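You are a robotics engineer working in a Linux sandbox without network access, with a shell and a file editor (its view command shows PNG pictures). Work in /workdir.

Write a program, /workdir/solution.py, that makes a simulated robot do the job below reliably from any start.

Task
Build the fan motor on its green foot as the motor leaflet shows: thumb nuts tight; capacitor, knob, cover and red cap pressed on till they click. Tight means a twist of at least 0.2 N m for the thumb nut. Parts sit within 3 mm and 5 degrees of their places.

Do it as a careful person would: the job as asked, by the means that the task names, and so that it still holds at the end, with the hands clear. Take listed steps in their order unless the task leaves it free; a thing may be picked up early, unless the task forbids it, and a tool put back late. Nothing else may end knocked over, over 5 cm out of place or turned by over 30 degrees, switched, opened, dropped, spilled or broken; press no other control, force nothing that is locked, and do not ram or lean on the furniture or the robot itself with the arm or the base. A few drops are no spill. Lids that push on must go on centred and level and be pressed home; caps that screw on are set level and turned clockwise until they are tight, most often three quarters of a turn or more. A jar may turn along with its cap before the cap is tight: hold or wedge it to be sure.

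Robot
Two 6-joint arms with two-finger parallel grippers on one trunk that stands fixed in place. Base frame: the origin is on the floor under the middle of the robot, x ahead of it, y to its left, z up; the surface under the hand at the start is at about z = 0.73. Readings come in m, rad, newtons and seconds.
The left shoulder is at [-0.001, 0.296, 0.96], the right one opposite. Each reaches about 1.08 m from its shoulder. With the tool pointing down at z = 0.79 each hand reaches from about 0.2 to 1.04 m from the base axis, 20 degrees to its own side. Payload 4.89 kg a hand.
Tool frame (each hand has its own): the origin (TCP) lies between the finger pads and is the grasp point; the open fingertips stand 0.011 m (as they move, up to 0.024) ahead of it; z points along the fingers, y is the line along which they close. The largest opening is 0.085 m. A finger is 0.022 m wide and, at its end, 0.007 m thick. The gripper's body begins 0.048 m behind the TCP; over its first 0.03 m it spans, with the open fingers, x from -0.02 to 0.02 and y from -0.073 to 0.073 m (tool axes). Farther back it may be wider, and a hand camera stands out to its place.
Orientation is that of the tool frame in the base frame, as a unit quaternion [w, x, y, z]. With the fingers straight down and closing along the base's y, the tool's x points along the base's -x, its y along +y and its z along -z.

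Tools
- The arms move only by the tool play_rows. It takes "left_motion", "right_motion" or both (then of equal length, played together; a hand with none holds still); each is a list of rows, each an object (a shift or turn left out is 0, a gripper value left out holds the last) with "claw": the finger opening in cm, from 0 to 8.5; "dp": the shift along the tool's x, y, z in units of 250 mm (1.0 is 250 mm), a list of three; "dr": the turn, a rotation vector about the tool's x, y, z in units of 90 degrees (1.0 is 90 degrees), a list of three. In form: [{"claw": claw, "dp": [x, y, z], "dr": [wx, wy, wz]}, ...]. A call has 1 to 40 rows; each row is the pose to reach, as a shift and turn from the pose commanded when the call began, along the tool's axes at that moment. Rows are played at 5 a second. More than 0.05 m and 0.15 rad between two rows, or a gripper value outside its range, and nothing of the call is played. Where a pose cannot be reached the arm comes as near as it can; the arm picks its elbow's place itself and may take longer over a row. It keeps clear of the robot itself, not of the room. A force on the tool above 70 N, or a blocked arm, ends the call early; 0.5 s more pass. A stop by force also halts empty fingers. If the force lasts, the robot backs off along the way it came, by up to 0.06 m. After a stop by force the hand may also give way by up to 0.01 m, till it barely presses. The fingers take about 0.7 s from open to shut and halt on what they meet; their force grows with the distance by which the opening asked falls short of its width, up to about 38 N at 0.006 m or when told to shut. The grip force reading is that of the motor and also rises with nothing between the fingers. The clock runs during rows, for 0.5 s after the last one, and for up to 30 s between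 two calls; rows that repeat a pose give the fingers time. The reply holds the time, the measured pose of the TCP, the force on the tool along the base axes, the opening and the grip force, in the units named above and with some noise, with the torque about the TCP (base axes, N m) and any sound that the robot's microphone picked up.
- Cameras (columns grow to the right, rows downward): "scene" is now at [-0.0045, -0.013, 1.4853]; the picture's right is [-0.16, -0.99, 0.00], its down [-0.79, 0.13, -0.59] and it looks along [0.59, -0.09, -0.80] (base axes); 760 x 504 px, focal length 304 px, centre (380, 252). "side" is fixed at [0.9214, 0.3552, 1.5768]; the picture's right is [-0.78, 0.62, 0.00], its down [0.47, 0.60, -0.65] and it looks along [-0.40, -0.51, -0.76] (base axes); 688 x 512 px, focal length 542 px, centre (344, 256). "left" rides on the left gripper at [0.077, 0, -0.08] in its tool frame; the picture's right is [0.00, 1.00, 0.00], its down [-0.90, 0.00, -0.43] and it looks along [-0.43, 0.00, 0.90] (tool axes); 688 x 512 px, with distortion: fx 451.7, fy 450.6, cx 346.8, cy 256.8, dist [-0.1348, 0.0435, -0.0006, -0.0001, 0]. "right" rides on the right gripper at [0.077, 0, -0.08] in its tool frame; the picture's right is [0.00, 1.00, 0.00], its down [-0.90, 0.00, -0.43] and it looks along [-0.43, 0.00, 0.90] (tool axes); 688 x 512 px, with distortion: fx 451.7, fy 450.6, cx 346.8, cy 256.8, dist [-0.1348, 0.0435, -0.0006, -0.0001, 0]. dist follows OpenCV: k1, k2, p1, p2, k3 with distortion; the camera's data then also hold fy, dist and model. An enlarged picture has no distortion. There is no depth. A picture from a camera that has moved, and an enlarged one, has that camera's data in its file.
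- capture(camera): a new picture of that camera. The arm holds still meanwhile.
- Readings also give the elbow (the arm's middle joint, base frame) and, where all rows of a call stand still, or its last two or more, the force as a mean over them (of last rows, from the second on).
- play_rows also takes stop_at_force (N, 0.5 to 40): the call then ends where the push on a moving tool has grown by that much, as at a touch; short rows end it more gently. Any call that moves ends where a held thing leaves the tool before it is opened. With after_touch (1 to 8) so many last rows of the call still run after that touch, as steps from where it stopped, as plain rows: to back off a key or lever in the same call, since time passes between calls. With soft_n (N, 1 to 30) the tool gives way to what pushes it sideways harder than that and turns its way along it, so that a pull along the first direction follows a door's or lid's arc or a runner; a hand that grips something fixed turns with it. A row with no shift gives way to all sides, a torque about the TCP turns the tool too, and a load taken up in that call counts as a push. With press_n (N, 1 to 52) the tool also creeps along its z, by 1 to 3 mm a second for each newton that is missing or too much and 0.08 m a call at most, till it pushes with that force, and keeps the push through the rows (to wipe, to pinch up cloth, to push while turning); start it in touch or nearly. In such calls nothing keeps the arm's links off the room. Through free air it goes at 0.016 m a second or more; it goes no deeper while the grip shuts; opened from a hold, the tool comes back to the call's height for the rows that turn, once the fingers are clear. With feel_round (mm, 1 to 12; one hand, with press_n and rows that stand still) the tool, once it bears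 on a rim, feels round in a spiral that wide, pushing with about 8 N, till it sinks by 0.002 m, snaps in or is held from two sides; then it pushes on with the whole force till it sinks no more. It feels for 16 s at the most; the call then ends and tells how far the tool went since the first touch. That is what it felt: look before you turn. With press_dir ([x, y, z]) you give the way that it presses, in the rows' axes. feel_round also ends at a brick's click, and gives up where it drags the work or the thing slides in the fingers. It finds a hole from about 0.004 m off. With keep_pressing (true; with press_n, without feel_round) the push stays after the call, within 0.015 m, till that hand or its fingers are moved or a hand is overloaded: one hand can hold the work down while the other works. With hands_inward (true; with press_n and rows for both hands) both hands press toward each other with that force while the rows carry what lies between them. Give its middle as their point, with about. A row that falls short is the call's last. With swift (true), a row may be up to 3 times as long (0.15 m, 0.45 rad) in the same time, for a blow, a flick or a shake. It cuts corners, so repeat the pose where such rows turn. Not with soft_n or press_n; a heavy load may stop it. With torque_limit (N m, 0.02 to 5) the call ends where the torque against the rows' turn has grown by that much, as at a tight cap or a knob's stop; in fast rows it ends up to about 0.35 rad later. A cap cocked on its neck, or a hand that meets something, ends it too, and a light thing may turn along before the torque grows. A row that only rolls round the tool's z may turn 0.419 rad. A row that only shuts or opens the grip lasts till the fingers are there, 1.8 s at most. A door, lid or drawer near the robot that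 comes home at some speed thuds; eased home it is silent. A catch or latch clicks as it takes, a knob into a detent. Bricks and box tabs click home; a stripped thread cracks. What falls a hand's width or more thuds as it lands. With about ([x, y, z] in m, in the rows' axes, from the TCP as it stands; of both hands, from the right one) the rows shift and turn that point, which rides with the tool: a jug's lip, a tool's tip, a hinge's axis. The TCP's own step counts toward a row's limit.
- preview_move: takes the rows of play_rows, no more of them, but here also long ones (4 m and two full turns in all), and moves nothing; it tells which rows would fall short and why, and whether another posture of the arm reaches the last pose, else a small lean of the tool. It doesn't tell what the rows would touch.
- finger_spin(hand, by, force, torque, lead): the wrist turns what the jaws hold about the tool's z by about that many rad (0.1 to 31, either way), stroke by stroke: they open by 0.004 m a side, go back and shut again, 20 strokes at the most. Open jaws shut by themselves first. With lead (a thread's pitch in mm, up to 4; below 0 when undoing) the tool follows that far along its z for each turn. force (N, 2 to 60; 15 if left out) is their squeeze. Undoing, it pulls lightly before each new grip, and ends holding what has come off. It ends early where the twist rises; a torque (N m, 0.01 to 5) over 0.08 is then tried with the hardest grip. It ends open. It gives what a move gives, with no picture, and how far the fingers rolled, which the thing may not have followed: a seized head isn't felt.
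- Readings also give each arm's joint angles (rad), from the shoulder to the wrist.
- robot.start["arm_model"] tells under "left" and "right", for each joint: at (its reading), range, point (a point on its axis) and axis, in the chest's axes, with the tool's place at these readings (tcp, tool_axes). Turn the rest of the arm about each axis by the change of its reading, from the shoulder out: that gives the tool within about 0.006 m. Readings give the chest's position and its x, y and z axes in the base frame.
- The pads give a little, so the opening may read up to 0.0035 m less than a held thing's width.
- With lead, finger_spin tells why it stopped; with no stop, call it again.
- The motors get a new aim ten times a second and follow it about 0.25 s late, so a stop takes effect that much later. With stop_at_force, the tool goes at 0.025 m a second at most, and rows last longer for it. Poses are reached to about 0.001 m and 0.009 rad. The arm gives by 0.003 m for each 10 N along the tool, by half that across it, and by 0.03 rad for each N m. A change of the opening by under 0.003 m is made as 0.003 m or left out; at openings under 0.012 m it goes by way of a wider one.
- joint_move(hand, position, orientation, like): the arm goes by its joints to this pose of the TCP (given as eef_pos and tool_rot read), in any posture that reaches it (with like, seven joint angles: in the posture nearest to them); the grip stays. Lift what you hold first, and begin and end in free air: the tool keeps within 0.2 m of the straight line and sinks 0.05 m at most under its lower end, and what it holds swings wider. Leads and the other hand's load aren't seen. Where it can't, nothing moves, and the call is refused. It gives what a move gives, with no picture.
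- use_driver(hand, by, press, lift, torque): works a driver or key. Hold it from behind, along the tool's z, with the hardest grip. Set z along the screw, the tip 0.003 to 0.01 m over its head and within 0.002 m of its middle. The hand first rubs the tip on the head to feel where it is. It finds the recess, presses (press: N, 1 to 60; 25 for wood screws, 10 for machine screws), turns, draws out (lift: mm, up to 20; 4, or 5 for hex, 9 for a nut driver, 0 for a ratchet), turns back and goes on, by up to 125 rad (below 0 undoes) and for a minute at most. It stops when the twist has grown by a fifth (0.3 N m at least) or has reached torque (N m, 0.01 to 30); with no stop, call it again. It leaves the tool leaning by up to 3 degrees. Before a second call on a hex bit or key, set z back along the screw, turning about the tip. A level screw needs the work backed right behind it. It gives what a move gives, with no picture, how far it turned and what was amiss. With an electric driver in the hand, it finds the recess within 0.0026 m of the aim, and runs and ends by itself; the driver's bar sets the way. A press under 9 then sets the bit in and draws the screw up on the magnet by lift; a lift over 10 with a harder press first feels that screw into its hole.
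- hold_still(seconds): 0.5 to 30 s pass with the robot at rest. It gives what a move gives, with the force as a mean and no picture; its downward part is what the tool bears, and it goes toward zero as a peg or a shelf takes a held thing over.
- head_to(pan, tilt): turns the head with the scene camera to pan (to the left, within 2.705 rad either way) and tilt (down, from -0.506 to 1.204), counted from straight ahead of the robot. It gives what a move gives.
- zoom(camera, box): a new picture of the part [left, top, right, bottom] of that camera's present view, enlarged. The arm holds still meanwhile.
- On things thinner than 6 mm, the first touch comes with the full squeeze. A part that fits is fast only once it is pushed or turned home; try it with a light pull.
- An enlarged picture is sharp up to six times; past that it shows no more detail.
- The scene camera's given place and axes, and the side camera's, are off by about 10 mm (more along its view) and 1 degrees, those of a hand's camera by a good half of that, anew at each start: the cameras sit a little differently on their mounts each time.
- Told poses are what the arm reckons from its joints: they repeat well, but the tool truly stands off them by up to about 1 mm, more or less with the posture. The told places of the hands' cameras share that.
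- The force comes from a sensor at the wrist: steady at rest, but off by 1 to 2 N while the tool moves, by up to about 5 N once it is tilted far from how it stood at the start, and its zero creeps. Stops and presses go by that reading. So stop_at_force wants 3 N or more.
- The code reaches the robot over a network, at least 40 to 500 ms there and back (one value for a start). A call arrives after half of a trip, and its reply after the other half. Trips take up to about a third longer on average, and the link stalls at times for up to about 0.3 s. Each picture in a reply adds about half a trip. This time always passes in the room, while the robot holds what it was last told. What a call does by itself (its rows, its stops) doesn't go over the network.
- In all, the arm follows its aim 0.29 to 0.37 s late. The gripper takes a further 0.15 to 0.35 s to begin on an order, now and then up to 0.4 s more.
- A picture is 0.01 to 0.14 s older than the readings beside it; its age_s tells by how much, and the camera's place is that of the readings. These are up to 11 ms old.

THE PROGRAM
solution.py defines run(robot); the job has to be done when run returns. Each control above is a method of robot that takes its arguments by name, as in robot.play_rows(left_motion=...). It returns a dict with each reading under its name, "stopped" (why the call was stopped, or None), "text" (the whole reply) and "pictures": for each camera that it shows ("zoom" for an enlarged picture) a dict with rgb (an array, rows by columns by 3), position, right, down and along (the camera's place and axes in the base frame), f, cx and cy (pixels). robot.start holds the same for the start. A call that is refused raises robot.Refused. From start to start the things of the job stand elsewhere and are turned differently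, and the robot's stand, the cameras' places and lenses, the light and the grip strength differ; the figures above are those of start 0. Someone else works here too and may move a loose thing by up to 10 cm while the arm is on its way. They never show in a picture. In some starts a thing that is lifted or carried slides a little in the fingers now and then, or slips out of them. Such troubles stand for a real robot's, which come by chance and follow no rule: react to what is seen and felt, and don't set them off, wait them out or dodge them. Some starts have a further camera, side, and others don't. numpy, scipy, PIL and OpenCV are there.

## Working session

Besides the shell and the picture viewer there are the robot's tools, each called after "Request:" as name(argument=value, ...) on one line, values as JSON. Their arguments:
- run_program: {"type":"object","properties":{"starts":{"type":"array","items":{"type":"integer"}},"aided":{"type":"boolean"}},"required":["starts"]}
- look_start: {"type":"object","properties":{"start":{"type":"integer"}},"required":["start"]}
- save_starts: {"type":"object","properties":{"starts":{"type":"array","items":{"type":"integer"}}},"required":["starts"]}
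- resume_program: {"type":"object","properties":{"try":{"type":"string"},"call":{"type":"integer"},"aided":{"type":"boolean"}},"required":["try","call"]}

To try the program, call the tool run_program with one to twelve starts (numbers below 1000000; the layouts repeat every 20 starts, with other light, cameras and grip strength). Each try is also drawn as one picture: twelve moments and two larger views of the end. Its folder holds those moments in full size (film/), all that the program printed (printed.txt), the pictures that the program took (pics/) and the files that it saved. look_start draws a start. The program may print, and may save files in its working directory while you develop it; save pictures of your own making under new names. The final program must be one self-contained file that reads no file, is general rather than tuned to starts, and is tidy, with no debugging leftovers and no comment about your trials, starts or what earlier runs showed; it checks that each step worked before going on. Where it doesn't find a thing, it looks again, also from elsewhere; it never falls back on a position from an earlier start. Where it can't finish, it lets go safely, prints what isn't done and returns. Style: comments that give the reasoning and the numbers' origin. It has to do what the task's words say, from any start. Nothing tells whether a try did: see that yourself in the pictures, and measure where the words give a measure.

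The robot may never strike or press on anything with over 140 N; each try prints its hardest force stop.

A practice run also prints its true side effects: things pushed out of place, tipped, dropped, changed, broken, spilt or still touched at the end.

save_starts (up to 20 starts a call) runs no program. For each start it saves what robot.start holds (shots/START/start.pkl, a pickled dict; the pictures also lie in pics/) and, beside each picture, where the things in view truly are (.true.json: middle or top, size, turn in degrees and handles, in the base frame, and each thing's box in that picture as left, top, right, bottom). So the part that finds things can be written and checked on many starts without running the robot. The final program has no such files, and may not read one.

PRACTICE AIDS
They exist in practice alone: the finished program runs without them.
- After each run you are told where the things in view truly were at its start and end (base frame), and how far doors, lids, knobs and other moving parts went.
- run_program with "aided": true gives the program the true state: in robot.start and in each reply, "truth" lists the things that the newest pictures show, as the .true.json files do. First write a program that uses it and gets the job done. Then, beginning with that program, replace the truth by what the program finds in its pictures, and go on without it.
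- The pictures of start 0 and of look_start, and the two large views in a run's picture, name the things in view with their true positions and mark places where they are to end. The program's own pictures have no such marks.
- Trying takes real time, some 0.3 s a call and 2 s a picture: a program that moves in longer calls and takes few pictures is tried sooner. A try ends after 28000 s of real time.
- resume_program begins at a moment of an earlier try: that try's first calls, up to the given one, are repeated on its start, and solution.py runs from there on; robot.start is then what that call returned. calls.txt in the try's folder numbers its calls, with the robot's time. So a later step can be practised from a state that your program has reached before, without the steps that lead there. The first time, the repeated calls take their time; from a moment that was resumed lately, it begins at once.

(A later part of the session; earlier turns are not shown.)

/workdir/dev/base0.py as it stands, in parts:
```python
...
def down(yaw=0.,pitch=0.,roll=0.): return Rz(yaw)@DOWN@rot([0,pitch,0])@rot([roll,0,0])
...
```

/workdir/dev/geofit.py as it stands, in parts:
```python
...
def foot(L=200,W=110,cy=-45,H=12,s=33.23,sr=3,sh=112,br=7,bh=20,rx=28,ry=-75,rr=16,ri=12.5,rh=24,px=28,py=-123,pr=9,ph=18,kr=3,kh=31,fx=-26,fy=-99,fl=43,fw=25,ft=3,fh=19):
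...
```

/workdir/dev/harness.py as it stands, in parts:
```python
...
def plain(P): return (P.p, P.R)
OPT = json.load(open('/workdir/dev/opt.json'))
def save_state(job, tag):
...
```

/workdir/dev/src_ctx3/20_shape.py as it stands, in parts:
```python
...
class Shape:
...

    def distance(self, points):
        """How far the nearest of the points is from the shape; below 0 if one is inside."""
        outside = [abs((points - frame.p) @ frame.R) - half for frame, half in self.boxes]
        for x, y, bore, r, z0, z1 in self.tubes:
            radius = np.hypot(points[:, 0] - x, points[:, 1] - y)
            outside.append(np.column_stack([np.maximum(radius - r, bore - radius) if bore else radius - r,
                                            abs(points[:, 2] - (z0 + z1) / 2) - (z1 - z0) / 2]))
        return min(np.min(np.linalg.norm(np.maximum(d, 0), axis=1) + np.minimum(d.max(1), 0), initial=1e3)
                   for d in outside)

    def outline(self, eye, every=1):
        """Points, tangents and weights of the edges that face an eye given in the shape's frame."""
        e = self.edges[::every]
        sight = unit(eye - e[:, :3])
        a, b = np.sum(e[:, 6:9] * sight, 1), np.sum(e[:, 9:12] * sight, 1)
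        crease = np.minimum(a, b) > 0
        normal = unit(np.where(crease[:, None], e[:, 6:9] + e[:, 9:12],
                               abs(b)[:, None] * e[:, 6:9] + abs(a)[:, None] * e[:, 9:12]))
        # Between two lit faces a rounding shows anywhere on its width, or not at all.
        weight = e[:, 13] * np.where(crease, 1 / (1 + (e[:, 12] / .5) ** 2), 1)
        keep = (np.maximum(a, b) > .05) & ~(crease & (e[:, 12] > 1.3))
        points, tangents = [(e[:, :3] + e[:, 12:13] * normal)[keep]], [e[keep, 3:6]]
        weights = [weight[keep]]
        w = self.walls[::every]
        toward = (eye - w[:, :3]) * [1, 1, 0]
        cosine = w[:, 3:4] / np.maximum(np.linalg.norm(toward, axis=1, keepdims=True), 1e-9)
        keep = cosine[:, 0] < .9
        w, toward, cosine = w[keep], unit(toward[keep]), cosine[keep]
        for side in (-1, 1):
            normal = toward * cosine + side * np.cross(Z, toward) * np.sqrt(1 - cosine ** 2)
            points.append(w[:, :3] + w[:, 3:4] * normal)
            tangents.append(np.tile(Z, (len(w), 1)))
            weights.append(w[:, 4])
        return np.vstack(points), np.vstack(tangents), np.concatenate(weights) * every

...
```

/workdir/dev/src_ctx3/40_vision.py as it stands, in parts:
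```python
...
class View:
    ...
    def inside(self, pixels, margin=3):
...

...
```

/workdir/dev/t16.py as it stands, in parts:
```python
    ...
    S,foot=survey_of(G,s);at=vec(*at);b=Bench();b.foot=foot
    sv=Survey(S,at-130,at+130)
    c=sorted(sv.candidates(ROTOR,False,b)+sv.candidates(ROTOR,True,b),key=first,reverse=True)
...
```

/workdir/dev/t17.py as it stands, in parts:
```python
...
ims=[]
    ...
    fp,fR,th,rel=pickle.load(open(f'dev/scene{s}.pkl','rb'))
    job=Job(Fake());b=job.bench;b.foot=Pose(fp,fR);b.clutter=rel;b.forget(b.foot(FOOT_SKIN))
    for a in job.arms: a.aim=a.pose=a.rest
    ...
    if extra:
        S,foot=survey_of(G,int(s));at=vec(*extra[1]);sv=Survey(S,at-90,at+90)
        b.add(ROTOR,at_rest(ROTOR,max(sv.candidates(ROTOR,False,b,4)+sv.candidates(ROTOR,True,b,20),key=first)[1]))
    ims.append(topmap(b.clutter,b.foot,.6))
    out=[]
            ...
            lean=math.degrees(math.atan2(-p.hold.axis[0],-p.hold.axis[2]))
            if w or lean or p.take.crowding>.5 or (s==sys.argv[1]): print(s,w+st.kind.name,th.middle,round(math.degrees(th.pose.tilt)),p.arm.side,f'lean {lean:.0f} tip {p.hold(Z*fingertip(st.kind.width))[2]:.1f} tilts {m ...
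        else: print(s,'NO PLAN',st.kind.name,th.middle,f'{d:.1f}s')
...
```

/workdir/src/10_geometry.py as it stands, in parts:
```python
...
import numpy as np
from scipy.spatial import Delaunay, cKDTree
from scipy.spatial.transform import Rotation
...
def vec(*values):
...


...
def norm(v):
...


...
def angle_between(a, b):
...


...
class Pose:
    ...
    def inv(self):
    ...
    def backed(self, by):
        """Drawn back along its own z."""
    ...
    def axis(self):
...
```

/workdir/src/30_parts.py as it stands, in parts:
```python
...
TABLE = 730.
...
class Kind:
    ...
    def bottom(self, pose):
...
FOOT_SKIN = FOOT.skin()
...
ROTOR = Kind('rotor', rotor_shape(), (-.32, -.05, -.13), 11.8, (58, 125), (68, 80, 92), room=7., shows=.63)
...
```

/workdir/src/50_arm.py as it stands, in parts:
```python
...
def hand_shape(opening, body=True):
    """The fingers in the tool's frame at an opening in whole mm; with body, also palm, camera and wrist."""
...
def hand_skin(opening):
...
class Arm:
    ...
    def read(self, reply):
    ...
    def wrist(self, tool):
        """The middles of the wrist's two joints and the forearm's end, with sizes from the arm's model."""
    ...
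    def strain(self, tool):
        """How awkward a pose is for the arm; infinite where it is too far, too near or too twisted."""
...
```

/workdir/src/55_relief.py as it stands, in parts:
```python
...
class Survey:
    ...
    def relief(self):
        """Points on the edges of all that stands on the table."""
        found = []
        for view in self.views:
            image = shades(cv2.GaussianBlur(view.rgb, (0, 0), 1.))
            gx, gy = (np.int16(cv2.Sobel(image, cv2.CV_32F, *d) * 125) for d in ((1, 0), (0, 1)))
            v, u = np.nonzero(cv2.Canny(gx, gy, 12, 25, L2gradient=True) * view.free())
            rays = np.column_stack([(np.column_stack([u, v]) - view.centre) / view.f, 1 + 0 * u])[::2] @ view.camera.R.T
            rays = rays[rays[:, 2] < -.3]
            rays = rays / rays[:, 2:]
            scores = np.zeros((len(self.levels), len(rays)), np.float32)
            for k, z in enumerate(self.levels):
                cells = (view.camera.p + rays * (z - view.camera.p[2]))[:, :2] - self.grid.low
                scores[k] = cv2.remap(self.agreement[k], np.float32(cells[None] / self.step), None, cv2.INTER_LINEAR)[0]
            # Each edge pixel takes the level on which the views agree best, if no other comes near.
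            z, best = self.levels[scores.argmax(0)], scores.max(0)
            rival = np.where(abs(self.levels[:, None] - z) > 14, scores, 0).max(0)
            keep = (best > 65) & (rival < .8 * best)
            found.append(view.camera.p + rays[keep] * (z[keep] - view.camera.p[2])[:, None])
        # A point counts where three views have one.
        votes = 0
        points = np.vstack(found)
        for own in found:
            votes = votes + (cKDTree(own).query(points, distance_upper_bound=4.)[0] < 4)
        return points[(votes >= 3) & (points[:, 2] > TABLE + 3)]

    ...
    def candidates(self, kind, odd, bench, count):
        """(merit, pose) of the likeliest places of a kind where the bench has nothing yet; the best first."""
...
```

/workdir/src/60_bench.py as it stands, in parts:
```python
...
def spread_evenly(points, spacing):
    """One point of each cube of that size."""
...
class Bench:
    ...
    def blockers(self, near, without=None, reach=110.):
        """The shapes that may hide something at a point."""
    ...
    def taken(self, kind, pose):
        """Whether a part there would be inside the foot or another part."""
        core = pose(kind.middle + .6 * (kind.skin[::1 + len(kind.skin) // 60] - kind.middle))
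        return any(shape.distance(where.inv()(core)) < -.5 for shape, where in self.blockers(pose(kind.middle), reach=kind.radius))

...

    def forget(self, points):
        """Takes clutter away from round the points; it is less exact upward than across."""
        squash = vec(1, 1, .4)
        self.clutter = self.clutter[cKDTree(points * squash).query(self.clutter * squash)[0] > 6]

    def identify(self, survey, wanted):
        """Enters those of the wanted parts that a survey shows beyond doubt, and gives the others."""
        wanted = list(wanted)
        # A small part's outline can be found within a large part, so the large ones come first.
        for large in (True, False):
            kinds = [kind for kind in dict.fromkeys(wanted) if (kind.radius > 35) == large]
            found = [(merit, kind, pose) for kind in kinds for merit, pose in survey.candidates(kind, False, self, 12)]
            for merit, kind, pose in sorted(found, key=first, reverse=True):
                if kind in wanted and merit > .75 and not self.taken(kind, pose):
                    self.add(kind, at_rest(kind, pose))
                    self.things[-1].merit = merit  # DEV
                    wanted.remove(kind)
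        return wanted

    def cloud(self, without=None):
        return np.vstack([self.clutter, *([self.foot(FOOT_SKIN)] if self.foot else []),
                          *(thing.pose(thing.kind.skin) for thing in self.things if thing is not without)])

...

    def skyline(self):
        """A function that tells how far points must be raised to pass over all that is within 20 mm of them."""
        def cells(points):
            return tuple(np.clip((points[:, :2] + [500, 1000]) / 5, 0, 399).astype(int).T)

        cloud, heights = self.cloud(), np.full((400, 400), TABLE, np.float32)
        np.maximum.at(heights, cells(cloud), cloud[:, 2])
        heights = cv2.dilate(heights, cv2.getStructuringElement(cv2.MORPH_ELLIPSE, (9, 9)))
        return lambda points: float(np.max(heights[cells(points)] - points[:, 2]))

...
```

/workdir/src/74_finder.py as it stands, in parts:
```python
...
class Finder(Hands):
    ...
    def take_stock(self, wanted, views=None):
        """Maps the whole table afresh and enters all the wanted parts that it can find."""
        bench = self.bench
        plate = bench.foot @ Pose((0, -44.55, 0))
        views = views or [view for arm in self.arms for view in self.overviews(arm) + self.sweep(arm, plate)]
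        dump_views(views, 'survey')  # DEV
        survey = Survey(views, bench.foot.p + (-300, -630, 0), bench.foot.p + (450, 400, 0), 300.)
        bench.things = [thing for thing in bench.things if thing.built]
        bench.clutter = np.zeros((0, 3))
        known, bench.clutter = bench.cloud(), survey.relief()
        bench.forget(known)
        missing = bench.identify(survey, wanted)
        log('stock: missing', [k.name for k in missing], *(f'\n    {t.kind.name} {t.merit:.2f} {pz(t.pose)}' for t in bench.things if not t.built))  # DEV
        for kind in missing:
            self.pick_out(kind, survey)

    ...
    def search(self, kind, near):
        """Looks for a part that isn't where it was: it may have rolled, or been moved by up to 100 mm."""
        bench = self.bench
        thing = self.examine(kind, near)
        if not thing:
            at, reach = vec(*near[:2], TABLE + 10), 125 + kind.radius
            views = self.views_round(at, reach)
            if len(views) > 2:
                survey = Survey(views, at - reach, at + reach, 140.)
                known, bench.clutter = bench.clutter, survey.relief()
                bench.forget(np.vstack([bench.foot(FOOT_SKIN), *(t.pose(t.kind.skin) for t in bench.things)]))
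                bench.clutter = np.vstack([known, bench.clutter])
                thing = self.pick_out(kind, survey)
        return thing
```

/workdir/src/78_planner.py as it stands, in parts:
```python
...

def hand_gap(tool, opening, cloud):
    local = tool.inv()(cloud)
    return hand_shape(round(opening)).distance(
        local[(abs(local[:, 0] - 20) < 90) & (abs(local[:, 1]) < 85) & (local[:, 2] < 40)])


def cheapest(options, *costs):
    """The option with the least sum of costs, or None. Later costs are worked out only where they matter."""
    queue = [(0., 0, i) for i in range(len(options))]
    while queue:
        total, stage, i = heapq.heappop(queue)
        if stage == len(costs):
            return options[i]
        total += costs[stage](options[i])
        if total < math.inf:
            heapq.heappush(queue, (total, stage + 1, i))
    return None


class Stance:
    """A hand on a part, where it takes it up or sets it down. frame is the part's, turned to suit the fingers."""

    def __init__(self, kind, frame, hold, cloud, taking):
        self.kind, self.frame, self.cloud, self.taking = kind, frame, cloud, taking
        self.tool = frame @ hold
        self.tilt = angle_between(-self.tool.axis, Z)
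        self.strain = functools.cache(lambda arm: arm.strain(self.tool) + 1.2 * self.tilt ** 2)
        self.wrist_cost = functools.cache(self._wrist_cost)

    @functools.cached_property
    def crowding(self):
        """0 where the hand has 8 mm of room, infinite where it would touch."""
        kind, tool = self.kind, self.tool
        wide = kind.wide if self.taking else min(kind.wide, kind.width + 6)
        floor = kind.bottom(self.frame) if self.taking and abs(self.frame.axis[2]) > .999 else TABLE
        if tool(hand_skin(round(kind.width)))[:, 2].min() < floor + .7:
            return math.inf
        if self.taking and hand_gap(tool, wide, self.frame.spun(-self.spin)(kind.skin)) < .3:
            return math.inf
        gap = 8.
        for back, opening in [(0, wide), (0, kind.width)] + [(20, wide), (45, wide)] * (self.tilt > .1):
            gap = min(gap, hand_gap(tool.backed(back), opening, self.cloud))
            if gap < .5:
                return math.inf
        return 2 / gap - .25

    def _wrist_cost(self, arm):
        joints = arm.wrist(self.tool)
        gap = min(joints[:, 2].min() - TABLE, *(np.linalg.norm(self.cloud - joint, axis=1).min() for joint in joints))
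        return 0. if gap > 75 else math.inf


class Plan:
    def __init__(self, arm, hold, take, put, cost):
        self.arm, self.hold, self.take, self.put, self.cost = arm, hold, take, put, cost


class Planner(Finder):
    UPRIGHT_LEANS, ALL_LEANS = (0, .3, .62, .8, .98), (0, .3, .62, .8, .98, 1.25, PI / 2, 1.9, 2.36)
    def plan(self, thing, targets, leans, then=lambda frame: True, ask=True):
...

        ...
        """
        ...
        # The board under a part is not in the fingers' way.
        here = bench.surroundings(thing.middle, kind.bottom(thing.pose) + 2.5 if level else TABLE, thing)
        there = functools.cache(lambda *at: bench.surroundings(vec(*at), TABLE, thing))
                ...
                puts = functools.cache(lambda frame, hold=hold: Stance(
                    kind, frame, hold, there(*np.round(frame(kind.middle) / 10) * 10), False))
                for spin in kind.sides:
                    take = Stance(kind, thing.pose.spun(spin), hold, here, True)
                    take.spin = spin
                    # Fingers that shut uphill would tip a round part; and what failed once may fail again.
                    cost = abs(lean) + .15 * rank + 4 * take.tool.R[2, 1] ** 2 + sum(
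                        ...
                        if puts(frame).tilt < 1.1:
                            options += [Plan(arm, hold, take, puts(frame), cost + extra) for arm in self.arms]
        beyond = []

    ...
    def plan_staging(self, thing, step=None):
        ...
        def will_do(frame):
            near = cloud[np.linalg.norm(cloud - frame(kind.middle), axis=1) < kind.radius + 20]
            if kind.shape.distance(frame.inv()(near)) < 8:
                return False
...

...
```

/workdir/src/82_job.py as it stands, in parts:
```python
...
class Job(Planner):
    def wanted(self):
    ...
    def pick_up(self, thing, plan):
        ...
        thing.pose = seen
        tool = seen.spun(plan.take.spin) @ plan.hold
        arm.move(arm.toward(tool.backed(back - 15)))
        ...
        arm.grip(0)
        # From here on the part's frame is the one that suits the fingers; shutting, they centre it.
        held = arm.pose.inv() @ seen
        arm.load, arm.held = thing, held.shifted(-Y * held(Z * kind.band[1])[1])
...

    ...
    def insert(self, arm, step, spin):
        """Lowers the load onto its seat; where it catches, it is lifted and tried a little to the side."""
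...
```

View /workdir/pics/t.png

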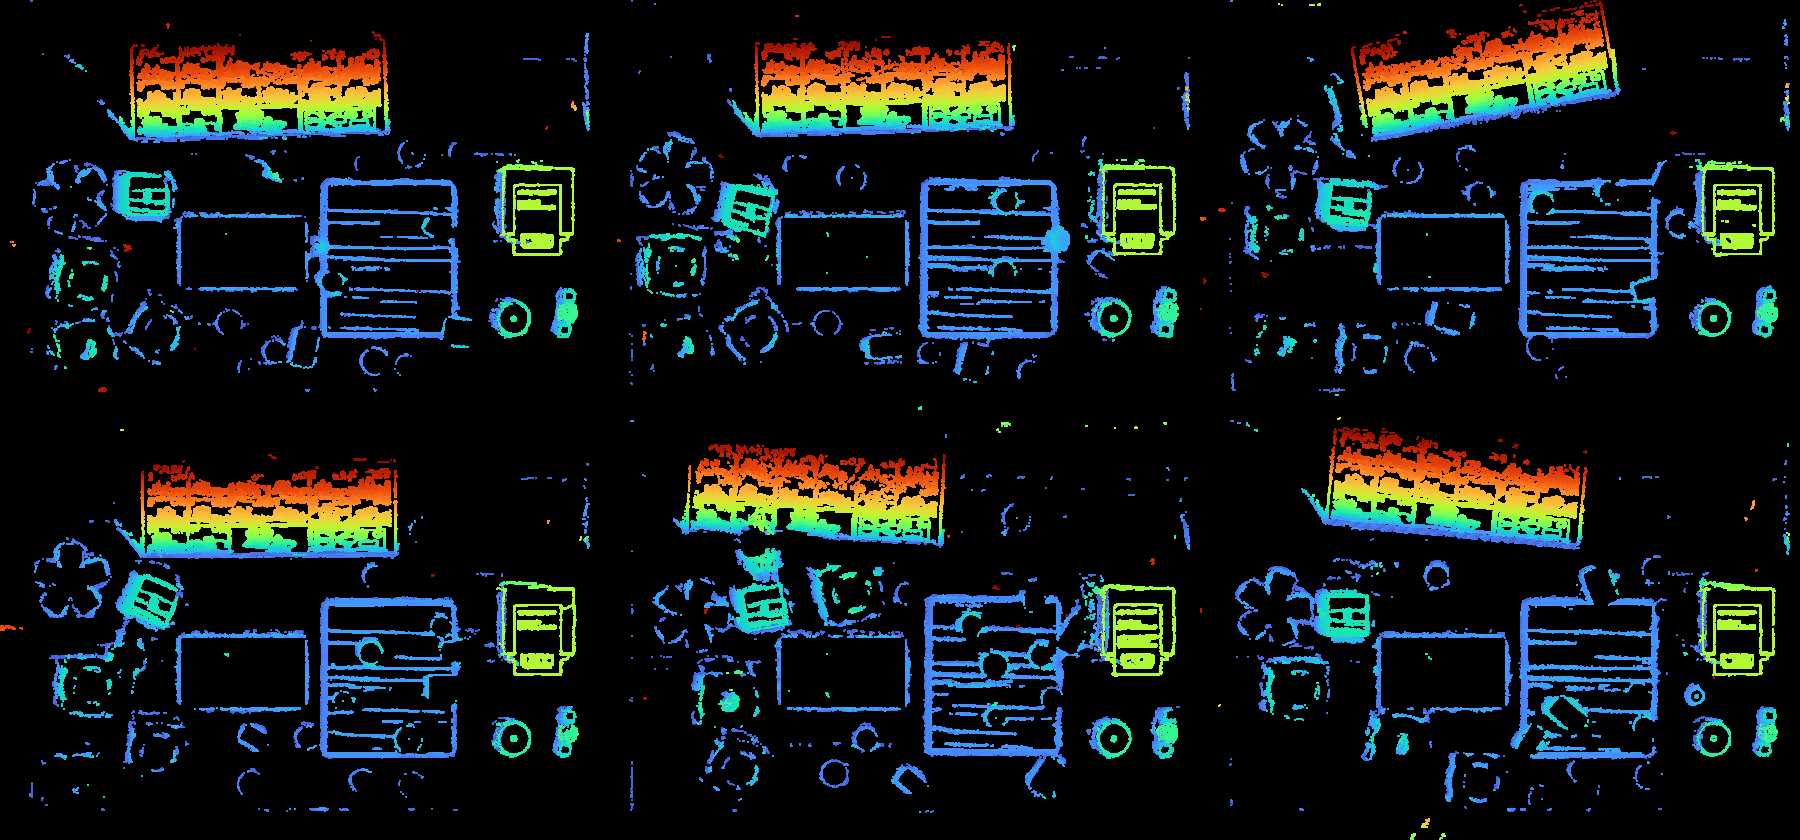

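```bash
cd /workdir; cat > dev/ed.py <<'E'
def sub(path,a,b,count=1):
    path='/workdir/src/'+[f for f in __import__('os').listdir('/workdir/src') if f.startswith(path)][0] if path[0].isdigit() else path
    s=open(path).read(); assert a in s,(path,a); open(path,'w').write(s.replace(a,b,count))
def between(path,a,b,new):
    path='/workdir/src/'+[f for f in __import__('os').listdir('/workdir/src') if f.startswith(path)][0] if path[0].isdigit() else path
    s=open(path).read(); i=s.index(a); j=s.index(b,i+1) if b else len(s); open(path,'w').write(s[:i]+new+s[j:])
E
python - <<'E'
import sys;sys.path.insert(0,'/workdir/dev')
from ed import *
between('20','    def distance(','    def outline','''    def distances(self, points):
        """How far each of the points is from the shape; below 0 inside."""
        outside = [abs((points - frame.p) @ frame.R) - half for frame, half in self.boxes]
        for x, y, bore, r, z0, z1 in self.tubes:
            radius = np.hypot(points[:, 0] - x, points[:, 1] - y)
            outside.append(np.column_stack([np.maximum(radius - r, bore - radius) if bore else radius - r,
                                            abs(points[:, 2] - (z0 + z1) / 2) - (z1 - z0) / 2]))
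        return np.min([np.linalg.norm(np.maximum(d, 0), axis=1) + np.minimum(d.max(1), 0) for d in outside], 0)

''')
sub('60','''        return any(shape.distance(where.inv()(core)) < -.5 for shape, where in self.blockers(pose(kind.middle), reach=kind.radius))''',
'''        return any(shape.distances(where.inv()(core)).min() < -.5
                   for shape, where in self.blockers(pose(kind.middle), reach=kind.radius))''')
between('60','    def forget(','    def identify','''    def forget(self, skin):
        """Takes the clutter away from over and round a thing: its edges lend their height to the table beside it."""
        middle = skin.mean(0)
        footprint = np.vstack([middle + (skin - middle) * share for share in (1, .6, .25)])
        near = cKDTree(footprint[:, :2]).query(self.clutter[:, :2], distance_upper_bound=9.)[0] < 9
        self.clutter = self.clutter[~near | (self.clutter[:, 2] > skin[:, 2].max() + 30)]

    def map_clutter(self, survey):
        """Replaces the clutter within a survey by what it shows there besides the known things."""
        low, high = survey.grid.low + 10, survey.grid.low + survey.step * vec(*survey.grid.size) - 10
        outside = np.any((self.clutter[:, :2] < low) | (self.clutter[:, :2] > high), 1)
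        self.clutter = spread_evenly(np.vstack([self.clutter[outside], survey.relief()]), 2.5)
        for skin in self.skins():
            self.forget(skin)
        self.drop_specks()

    def drop_specks(self):
        """Patches of under 30 points are chance matches; the smallest part gives more."""
        pairs = cKDTree(self.clutter).query_pairs(5., output_type='ndarray')
        links = coo_matrix((np.ones(len(pairs)), pairs.T), (len(self.clutter),) * 2)
        patch = connected_components(links, directed=False)[1]
        self.clutter = self.clutter[np.bincount(patch)[patch] >= 30]

''')
sub('60','''                    wanted.remove(kind)
        return wanted''','''                    wanted.remove(kind)
        self.drop_specks()
        return wanted''')
between('60','    def cloud(','    def skyline','''    def skins(self, without=None):
        return [self.foot(FOOT_SKIN)] * bool(self.foot) if not self.foot else [self.foot(FOOT_SKIN)] + [
            thing.pose(thing.kind.skin) for thing in self.things if thing is not without]

    def cloud(self, without=None):
        return np.vstack([self.clutter, *self.skins(without)])

    def surroundings(self, near, floor, without):
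        """Points above a floor that a hand at a point could touch: on known things, and clutter."""
        cloud = np.vstack(self.skins(without))
        away = np.linalg.norm(cloud - near, axis=1)
        return (np.vstack([spread_evenly(cloud[away < 70], 2.), spread_evenly(cloud[away >= 70], 6.)]),
                self.clutter[self.clutter[:, 2] > floor])

''')
sub('60','''        return [self.foot(FOOT_SKIN)] * bool(self.foot) if not self.foot else [self.foot(FOOT_SKIN)] + [
            thing.pose(thing.kind.skin) for thing in self.things if thing is not without]''','''        foot = [self.foot(FOOT_SKIN)] if self.foot else []
        return foot + [thing.pose(thing.kind.skin) for thing in self.things if thing is not without]''')
sub('10','from scipy.spatial import','from scipy.sparse import coo_matrix\nfrom scipy.sparse.csgraph import connected_components\nfrom scipy.spatial import')
sub('55','(points[:, 2] > TABLE + 3)','(points[:, 2] > TABLE + 5)')
sub('74','''        bench.clutter = np.zeros((0, 3))
        known, bench.clutter = bench.cloud(), survey.relief()
        bench.forget(known)
''','''        bench.map_clutter(survey)
''')
sub('74','''                known, bench.clutter = bench.clutter, survey.relief()
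                bench.forget(np.vstack([bench.foot(FOOT_SKIN), *(t.pose(t.kind.skin) for t in bench.things)]))
                bench.clutter = np.vstack([known, bench.clutter])
''','''                bench.map_clutter(survey)
''')
between('78','def hand_gap','def cheapest','''def hand_gaps(tool, opening, cloud):
    """How far from the hand those points are that are near it."""
    local = tool.inv()(cloud)
    near = (abs(local[:, 0] - 20) < 90) & (abs(local[:, 1]) < 85) & (local[:, 2] < 40)
    return np.append(hand_shape(round(opening)).distances(local[near]), 99)


''')
between('78','class Stance','class Plan:','''class Stance:
    """The hand on a part where it is taken up (own is then the part's skin) or set down.

    frame is the part's, turned about its axis to suit the fingers.
    """

    def __init__(self, kind, frame, hold, surroundings, own=None):
        self.kind, self.frame, self.own, (self.known, self.clutter) = kind, frame, own, surroundings
        self.tool = frame @ hold
        self.tilt = angle_between(-self.tool.axis, Z)
        self.strain = functools.cache(lambda arm: arm.strain(self.tool) + 1.2 * self.tilt ** 2)
        self.wrist_cost = functools.cache(self._wrist_cost)

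    @functools.cached_property
    def crowding(self):
        """0 where the hand has 8 mm of room, infinite where it would touch something."""
        kind, tool, taking = self.kind, self.tool, self.own is not None
        wide = kind.wide if taking else min(kind.wide, kind.width + 6)
        floor = self.own[:, 2].min() if taking and abs(self.frame.axis[2]) > .999 else TABLE
        if tool(hand_skin(round(kind.width)))[:, 2].min() < floor + .7:
            return math.inf
        if taking and hand_gaps(tool, wide, self.own).min() < .3:
            return math.inf
        gap, hits = 8., 0.
        for back, opening in [(0, wide), (0, kind.width)] + [(20, wide), (45, wide)] * (taking and self.tilt > .1):
            gap = min(gap, hand_gaps(tool.backed(back), opening, self.known).min())
            # The clutter is known to 2 mm only and has stray points, so it counts by how much of it is in the way.
            hits = max(hits, np.clip(.4 - hand_gaps(tool.backed(back), opening, self.clutter) / 10, 0, 1).sum())
            if gap < .5 or hits > 60:
                return math.inf
        return 2 / gap - .25 + .08 * hits

    def _wrist_cost(self, arm):
        joints, cloud = arm.wrist(self.tool), np.vstack([self.known, self.clutter])
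        hits = sum(np.sum(np.linalg.norm(cloud - joint, axis=1) < 75) for joint in joints)
        return 0. if hits < 8 and joints[:, 2].min() > TABLE + 75 else math.inf


''')
sub('78','''    def __init__(self, arm, hold, take, put, cost):
        self.arm, self.hold, self.take, self.put, self.cost = arm, hold, take, put, cost''','''    def __init__(self, arm, spin, hold, take, put, cost):
        self.arm, self.spin, self.hold, self.take, self.put, self.cost = arm, spin, hold, take, put, cost''')
sub('78','''kind.bottom(thing.pose) + 2.5 if level else TABLE, thing)''','''kind.bottom(thing.pose) + 4 if level else TABLE, thing)
        own = thing.pose(kind.skin)''')
sub('78',''' / 10) * 10), False))''',''' / 10) * 10)))''')
sub('78','''hold, here, True)
                    take.spin = spin
''','''hold, here, own)
''')
sub('78','Plan(arm, hold, take','Plan(arm, spin, hold, take')
sub('78','if kind.shape.distance(frame.inv()(near)) < 8:','if np.any(kind.shape.distances(frame.inv()(near)) < 8):')
sub('82','plan.take.spin','plan.spin',9)
sub('82',"        # From here on the part's frame is the one that suits the fingers; shutting, they centre it.\n","        # Shutting, the fingers centre the part.\n")
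sub('/workdir/dev/t17.py',"b.clutter=rel;b.forget(b.foot(FOOT_SKIN))","b.clutter=spread_evenly(rel[rel[:,2]>735],2.5);b.forget(b.foot(FOOT_SKIN));b.drop_specks()")
sub('/workdir/dev/t17.py',"    ims.append(topmap","    b.drop_specks();ims.append(topmap")
sub('/workdir/dev/t17.py',"p.take.crowding>.5 or (s==sys.argv[1])","p.take.crowding>1.")
sub('/workdir/dev/t17.py',"sv.candidates(ROTOR,True,b,20)","sv.candidates(ROTOR,True,b,40)")
sub('/workdir/dev/t17.py',"at-90,at+90","at-130,at+130")
E
(python dev/t17.py 0 1 2 6 7 8 > /tmp/a.txt 2>&1 &  python dev/t17.py 9 10 11 12 13 19 > /tmp/b.txt 2>&1; wait); cat /tmp/a.txt /tmp/b.txt | cut -c1-150 | head -60
```

```text
0 capacitor [ 357.2 -245.8  742.6] 90 right lean -36 tip 27.5 tilts 54 36 crowd 0.00 0.00 0.3s 
1 capacitor [ 241.5 -307.3  742.6] 90 right lean -36 tip 27.5 tilts 54 36 crowd 0.49 0.00 0.3s 
1 STAGE terminal block [ 538.6 -223.7  743.3] 19 right lean -0 tip 8.0 tilts 19 0 crowd 0.87 0.00 0.3s [340.  220.  729.8]
2 STAGE bearing [ 696.7 -365.3  740.5] 22 right lean -0 tip 5.5 tilts 22 0 crowd 0.00 0.00 0.8s [490. 110. 730.]
2 STAGE capacitor [ 753.2 -131.   742.6] 90 right lean -72 tip 26.5 tilts 18 18 crowd 1.26 0.00 1.1s [437.4 117.  742.5]
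6 capacitor [438.2 -54.9 742.6] 90 right lean -46 tip 29.5 tilts 44 46 crowd 1.70 0.00 0.5s 
6 NO PLAN cover [530.9 -80.6 745.9] 0.8s
7 STAGE capacitor [652.7 -65.4 742.6] 90 right lean 72 tip 26.5 tilts 18 18 crowd 0.94 0.00 1.2s [512.6 143.  742.5]
8 rotor [594.  151.9 751.7] 90 left lean -56 tip 75.1 tilts 37 56 crowd 0.48 0.18 1.1s 
8 capacitor [ 542.9 -279.9  747.9] 76 left lean 36 tip 34.5 tilts 42 36 crowd 0.62 0.00 0.6s 
9 capacitor [ 451.6 -158.6  742.6] 90 left lean 46 tip 29.5 tilts 44 46 crowd 0.48 0.00 0.3s 
9 STAGE cover [ 475.7 -421.   745.6] 13 right lean -0 tip 8.0 tilts 13 0 crowd 0.00 0.00 0.5s [450.   60.  729.6]
10 capacitor [454.1 -29.  742.6] 90 right lean -36 tip 27.5 tilts 54 36 crowd 0.09 0.00 0.3s 
10 terminal block [ 588.6 -391.1  737.5] 0 right lean -0 tip 8.0 tilts 0 0 crowd 3.55 0.61 0.1s 
11 rotor [777.   50.  751.7] 90 left lean -56 tip 75.1 tilts 37 56 crowd 1.18 0.18 0.4s 
11 capacitor [ 676.4 -475.8  742.6] 90 right lean -36 tip 34.5 tilts 54 36 crowd 2.12 0.00 0.3s 
12 NO PLAN rotor [509.   88.  751.7] 3.2s
12 STAGE capacitor [ 545.9 -468.   749. ] 107 right lean -90 tip 29.0 tilts 17 0 crowd 0.66 0.00 1.6s [356.9 -52.6 742.5]
13 STAGE rotor [885.5 147.4 749.5] 97 left lean -90 tip 69.0 tilts 16 0 crowd 2.29 0.00 1.5s [437.5 190.  751.8]
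13 capacitor [ 722.1 -338.1  742.6] 90 right lean 46 tip 36.5 tilts 44 46 crowd 0.40 0.00 0.3s 
13 terminal block [475.6 -70.  737.5] 0 right lean -0 tip 8.0 tilts 0 0 crowd 1.01 0.61 0.1s 
19 capacitor [ 388.8 -313.3  752.7] 90 left lean -46 tip 36.5 tilts 46 46 crowd 0.07 0.00 1.0s 
19 STAGE cover [ 602.3 -366.9  744.7] 11 right lean -0 tip 13.0 tilts 11 0 crowd 0.52 0.00 0.5s [610.  -60.  729.6]
```

```bash
cd /workdir; ls; wc -l src/*.py dev/*.py; cat dev/mk.sh; cat dev/opt.json
```

```text
__pycache__
dev
pics
runs
shots
solution.py
src
start0
   117 src/10_geometry.py
   150 src/20_shape.py
   178 src/30_parts.py
   181 src/40_vision.py
   202 src/50_arm.py
   242 src/55_relief.py
   177 src/60_bench.py
    90 src/70_hands.py
   149 src/74_finder.py
   180 src/78_planner.py
   318 src/82_job.py
    61 dev/base0.py
    18 dev/dv.py
     6 dev/ed.py
   118 dev/exp1.py
    26 dev/exp_survey.py
    57 dev/geofit.py
    68 dev/harness.py
    31 dev/main.py
    72 dev/multi.py
    25 dev/prep.py
    14 dev/t1.py
    36 dev/t10.py
    12 dev/t11.py
    48 dev/t12.py
    18 dev/t13.py
    12 dev/t14.py
    22 dev/t15.py
    15 dev/t16.py
    35 dev/t17.py
    15 dev/t2.py
    22 dev/t3.py
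    54 dev/t4.py
    23 dev/t5.py
    24 dev/t6.py
     6 dev/t7.py
     8 dev/t8.py
    39 dev/t9.py
    60 dev/vtools.py
  2929 total
#!/bin/bash
# usage: mk.sh [final]   -> solution.py ; lines ending in "# DEV" and the harness are left out of the final build
cd /workdir; python - "$@" <<'P'
import sys,glob
final='final' in sys.argv
parts=[open(f).read().strip('\n') for f in sorted(glob.glob('src/*.py'))]
if final: parts=['\n'.join(l for l in p.split('\n') if not l.endswith('# DEV')) for p in parts]
else: parts.append(open('dev/harness.py').read())
open('solution.py','w').write('\n\n\n'.join(parts)+'\n')
P
python -m py_compile solution.py
{}
```

```bash
cd /workdir; cat src/00*.py src/10_geometry.py src/20_shape.py 2>/dev/null
```

```text
import functools
import heapq
import itertools
import math

import cv2
import numpy as np
from scipy.sparse import coo_matrix
from scipy.sparse.csgraph import connected_components
from scipy.spatial import Delaunay, cKDTree
from scipy.spatial.transform import Rotation

# Lengths are in mm, angles in rad and forces in N; readings are converted as they come in.
X, Y, Z = np.eye(3)
PI = math.pi


# ---------------------------------------------------------------------------------------------
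# Geometry
# ---------------------------------------------------------------------------------------------

def vec(*values):
    return np.array(values, float)


def first(pair):
    return pair[0]


def norm(v):
    return float(np.linalg.norm(v))


def unit(v):
    return v / np.maximum(np.linalg.norm(v, axis=-1, keepdims=True), 1e-12)


def rot(v):
    """The rotation matrix of a rotation vector."""
    return cv2.Rodrigues(np.asarray(v, float))[0]


def rotvec(R):
    return Rotation.from_matrix(R).as_rotvec()


def heading(angle):
    return vec(math.cos(angle), math.sin(angle), 0)


def turns(n):
    """n angles evenly round the circle."""
    return np.arange(n) * 2 * PI / n


def wrap(angle, period=2 * PI):
    return (angle + period / 2) % period - period / 2


def angle_between(a, b):
    return math.atan2(norm(np.cross(a, b)), float(a @ b))


def shortest_turn(a, b):
    """The rotation vector that turns direction a into direction b by the shortest way."""
    axis = np.cross(a, b)
    return unit(axis if norm(axis) > 1e-9 else np.cross(a, vec(1, .3, .1))) * angle_between(a, b)


class Pose:
    """A frame: its axes are the columns of R, its origin is p."""

    def __init__(self, p=(0, 0, 0), R=None):
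        self.p = np.array(p, float)
        self.R = np.eye(3) if R is None else R

    def __matmul__(self, other):
        return Pose(self(other.p), self.R @ other.R)

    def __call__(self, points):
        return np.asarray(points, float) @ self.R.T + self.p

    def inv(self):
        return Pose(-self.p @ self.R, self.R.T)

    def shifted(self, by):
        return Pose(self.p + by, self.R)

    def turned(self, turn, about):
        R = rot(turn)
        return Pose(about + R @ (self.p - about), R @ self.R)

    def spun(self, angle):
        """Turned about its own z."""
        return Pose(self.p, self.R @ rot(Z * angle))

    def backed(self, by):
        """Drawn back along its own z."""
        return self.shifted(-by * self.axis)

    @property
    def axis(self):
        return self.R[:, 2]

    @property
    def tilt(self):
        return angle_between(self.axis, Z)

    @property
    def yaw(self):
        """The turn about the vertical that is left when the tilt is taken out."""
        R = rot(shortest_turn(self.axis, Z)) @ self.R
        return math.atan2(R[1, 0], R[0, 0])


def upright(p, yaw=0.):
    return Pose(p, rot(Z * yaw))


# ---------------------------------------------------------------------------------------------
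# Shapes: what edges a thing shows to a camera, and what it hides
# ---------------------------------------------------------------------------------------------

class Shape:
    """A thing made of upright tubes and boxes, with points along its edges.

    An edge point is [centre of the edge's rounding, tangent, the normals of the two faces that
    meet there, radius of the rounding, length of edge that it stands for]. A wall point is
    [point on a tube's axis, radius, length]; where its outline lies depends on the view.
    """

    def __init__(self, spacing=1.5):
        self.spacing = spacing
        self.edges, self.walls = np.zeros((0, 14)), np.zeros((0, 5))
        self.tubes, self.boxes = np.zeros((0, 6)), []

    def _edge(self, centre, tangent, face1, face2, rounding, length):
        columns = np.broadcast_arrays(centre, tangent, face1, face2)
        tail = np.tile([rounding, length], (len(centre), 1))
        self.edges = np.vstack([self.edges, np.hstack(columns + (tail,))])

    def circle(self, r, z, at=(0, 0), out=0, up=1, rounding=0., trust=1.):
        """A rim whose faces look outward/inward and up/down; with one of them 0, a painted line."""
        n = max(12, round(2 * PI * r / self.spacing))
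        a = (np.arange(n) + .5) * 2 * PI / n
        radial = np.stack([np.cos(a), np.sin(a), 0 * a], 1)
        centre = vec(*at, z - up * rounding) + radial * (r - out * rounding)
        self._edge(centre, np.cross(Z, radial), radial * out if out else Z * up,
                   Z * up if up else radial * out, rounding, trust * 2 * PI * r / n)
        return self

    def line(self, a, b, face1, face2, rounding=0., trust=1.):
        n = max(2, round(norm(b - a) / self.spacing))
        centre = a + np.outer((np.arange(n) + .5) / n, b - a)
        self._edge(centre, unit(b - a), face1, face2, rounding, trust * norm(b - a) / n)
        return self

    def tube(self, r, z0, z1, bore=0., at=(0, 0), top=.4, bottom=.4, mouth=.4, trust=1.):
        """top, bottom and mouth are the roundings of its rims; None where it has no rim there."""
        # As a solid, a well rounded tube is three steps that lie within the rounding.
        high, low = (size if size and size > 1 else 0 for size in (top, bottom))
        for inset, cut in ((0, 1), (.3, .3), (1, 0)) if high or low else ((0, 0),):
            inset *= max(high, low)
            hole = bore + inset if bore and (mouth or 0) > 1 else bore
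            self.tubes = np.vstack([self.tubes, [*at, hole, r - inset, z0 + cut * low, z1 - cut * high]])
        for z, up, rounding in ((z1, 1, top), (z0, -1, bottom)):
            if rounding is not None:
                self.circle(r, z, at, 1, up, rounding, trust)
                if bore and mouth is not None:
                    self.circle(bore, z, at, -1, up, mouth, trust)
        z0, z1 = z0 + (bottom or 0), z1 - (top or 0)
        if z1 - z0 > 1:
            n = max(1, round((z1 - z0) / self.spacing))
            rows = [[*at, z0 + (i + .5) * (z1 - z0) / n, r, trust * (z1 - z0) / n] for i in range(n)]
            self.walls = np.vstack([self.walls, rows])
        return self

    def box(self, length, width, z0, z1, at=(0, 0), yaw=0., rounding=.4, trust=1., along=(0, 1, 2)):
        """along names the axes of the box whose edges count."""
        half, centre = vec(length, width, z1 - z0) / 2, vec(*at, (z0 + z1) / 2)
        self.solid(upright(centre, yaw), half - .3 * rounding)
        axes, inner = rot(Z * yaw).T, half - rounding
        for i in along:
            j, k = (i + 1) % 3, (i + 2) % 3
            for sj, sk in itertools.product((-1, 1), repeat=2):
                middle = centre + sj * inner[j] * axes[j] + sk * inner[k] * axes[k]
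                self.line(middle - inner[i] * axes[i], middle + inner[i] * axes[i],
                          sj * axes[j], sk * axes[k], rounding, trust)
        return self

    def solid(self, frame, half):
        """A box that takes up room but shows no edges."""
        self.boxes.append((frame, np.array(half, float)))
        return self

    def skin(self, spacing=2.5):
        """Points all over the surface."""
        def spread(a, b):
            return np.linspace(a, b, math.ceil((b - a) / spacing) + 1)

        points = []
        for x, y, bore, r, z0, z1 in self.tubes:
            rings = [(radius, z) for radius in spread(bore, r) for z in (z0, z1)]
            rings += [(radius, z) for radius in {bore or r, r} for z in spread(z0, z1)[1:-1]]
            for radius, z in rings:
                a = spread(0, 2 * PI * radius) / max(radius, 1e-9)
                points.append(np.column_stack([x + radius * np.cos(a), y + radius * np.sin(a), z + 0 * a]))
        for frame, half in self.boxes:
            grid = np.stack(np.meshgrid(*(spread(-h, h) for h in half)), -1).reshape(-1, 3)
            points.append(frame(grid[np.any(abs(grid) > half - 1e-6, 1)]))
        return np.vstack(points)

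    def distances(self, points):
        """How far each of the points is from the shape; below 0 inside."""
        outside = [abs((points - frame.p) @ frame.R) - half for frame, half in self.boxes]
        for x, y, bore, r, z0, z1 in self.tubes:
            radius = np.hypot(points[:, 0] - x, points[:, 1] - y)
            outside.append(np.column_stack([np.maximum(radius - r, bore - radius) if bore else radius - r,
                                            abs(points[:, 2] - (z0 + z1) / 2) - (z1 - z0) / 2]))
        return np.min([np.linalg.norm(np.maximum(d, 0), axis=1) + np.minimum(d.max(1), 0) for d in outside], 0)

    def outline(self, eye, every=1):
        """Points, tangents and weights of the edges that face an eye given in the shape's frame."""
        e = self.edges[::every]
        sight = unit(eye - e[:, :3])
        a, b = np.sum(e[:, 6:9] * sight, 1), np.sum(e[:, 9:12] * sight, 1)
        crease = np.minimum(a, b) > 0
        normal = unit(np.where(crease[:, None], e[:, 6:9] + e[:, 9:12],
                               abs(b)[:, None] * e[:, 6:9] + abs(a)[:, None] * e[:, 9:12]))
        # Between two lit faces a rounding shows anywhere on its width, or not at all.
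        weight = e[:, 13] * np.where(crease, 1 / (1 + (e[:, 12] / .5) ** 2), 1)
        keep = (np.maximum(a, b) > .05) & ~(crease & (e[:, 12] > 1.3))
        points, tangents = [(e[:, :3] + e[:, 12:13] * normal)[keep]], [e[keep, 3:6]]
        weights = [weight[keep]]
        w = self.walls[::every]
        toward = (eye - w[:, :3]) * [1, 1, 0]
        cosine = w[:, 3:4] / np.maximum(np.linalg.norm(toward, axis=1, keepdims=True), 1e-9)
        keep = cosine[:, 0] < .9
        w, toward, cosine = w[keep], unit(toward[keep]), cosine[keep]
        for side in (-1, 1):
            normal = toward * cosine + side * np.cross(Z, toward) * np.sqrt(1 - cosine ** 2)
            points.append(w[:, :3] + w[:, 3:4] * normal)
            tangents.append(np.tile(Z, (len(w), 1)))
            weights.append(w[:, 4])
        return np.vstack(points), np.vstack(tangents), np.concatenate(weights) * every

    def hides(self, points, eye, shrink):
        """Which points the shape, made smaller all round by shrink, hides from the eye."""
        ray = eye - points + 1e-9
        hidden = np.zeros(len(points), bool)
        if len(self.tubes):
            cx, cy, bore, r, z0, z1 = self.tubes.T[:, :, None]
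            px, py = points[:, 0] - cx, points[:, 1] - cy
            a = ray[:, 0] ** 2 + ray[:, 1] ** 2
            b, c = px * ray[:, 0] + py * ray[:, 1], px ** 2 + py ** 2
            root = np.sqrt(np.maximum(b * b - a * (c - (r - shrink) ** 2), 0))
            low, high = (z0 + shrink - points[:, 2]) / ray[:, 2], (z1 - shrink - points[:, 2]) / ray[:, 2]
            t0 = np.maximum(np.maximum((-b - root) / a, np.minimum(low, high)), 0)
            t1 = np.minimum(np.minimum((-b + root) / a, np.maximum(low, high)), 1)
            widest = np.maximum(a * t0 ** 2 + 2 * b * t0, a * t1 ** 2 + 2 * b * t1) + c
            hidden |= np.any((t1 > t0) & (widest > np.where(bore > 0, (bore + shrink) ** 2, -1)), 0)
        for frame, half in self.boxes:
            p, d = (points - frame.p) @ frame.R, ray @ frame.R + 1e-9
            low, high = (shrink - half - p) / d, (half - shrink - p) / d
            hidden |= (np.minimum(np.maximum(low, high).min(1), 1)
                       > np.maximum(np.minimum(low, high).max(1), 0))
        return hidden
```

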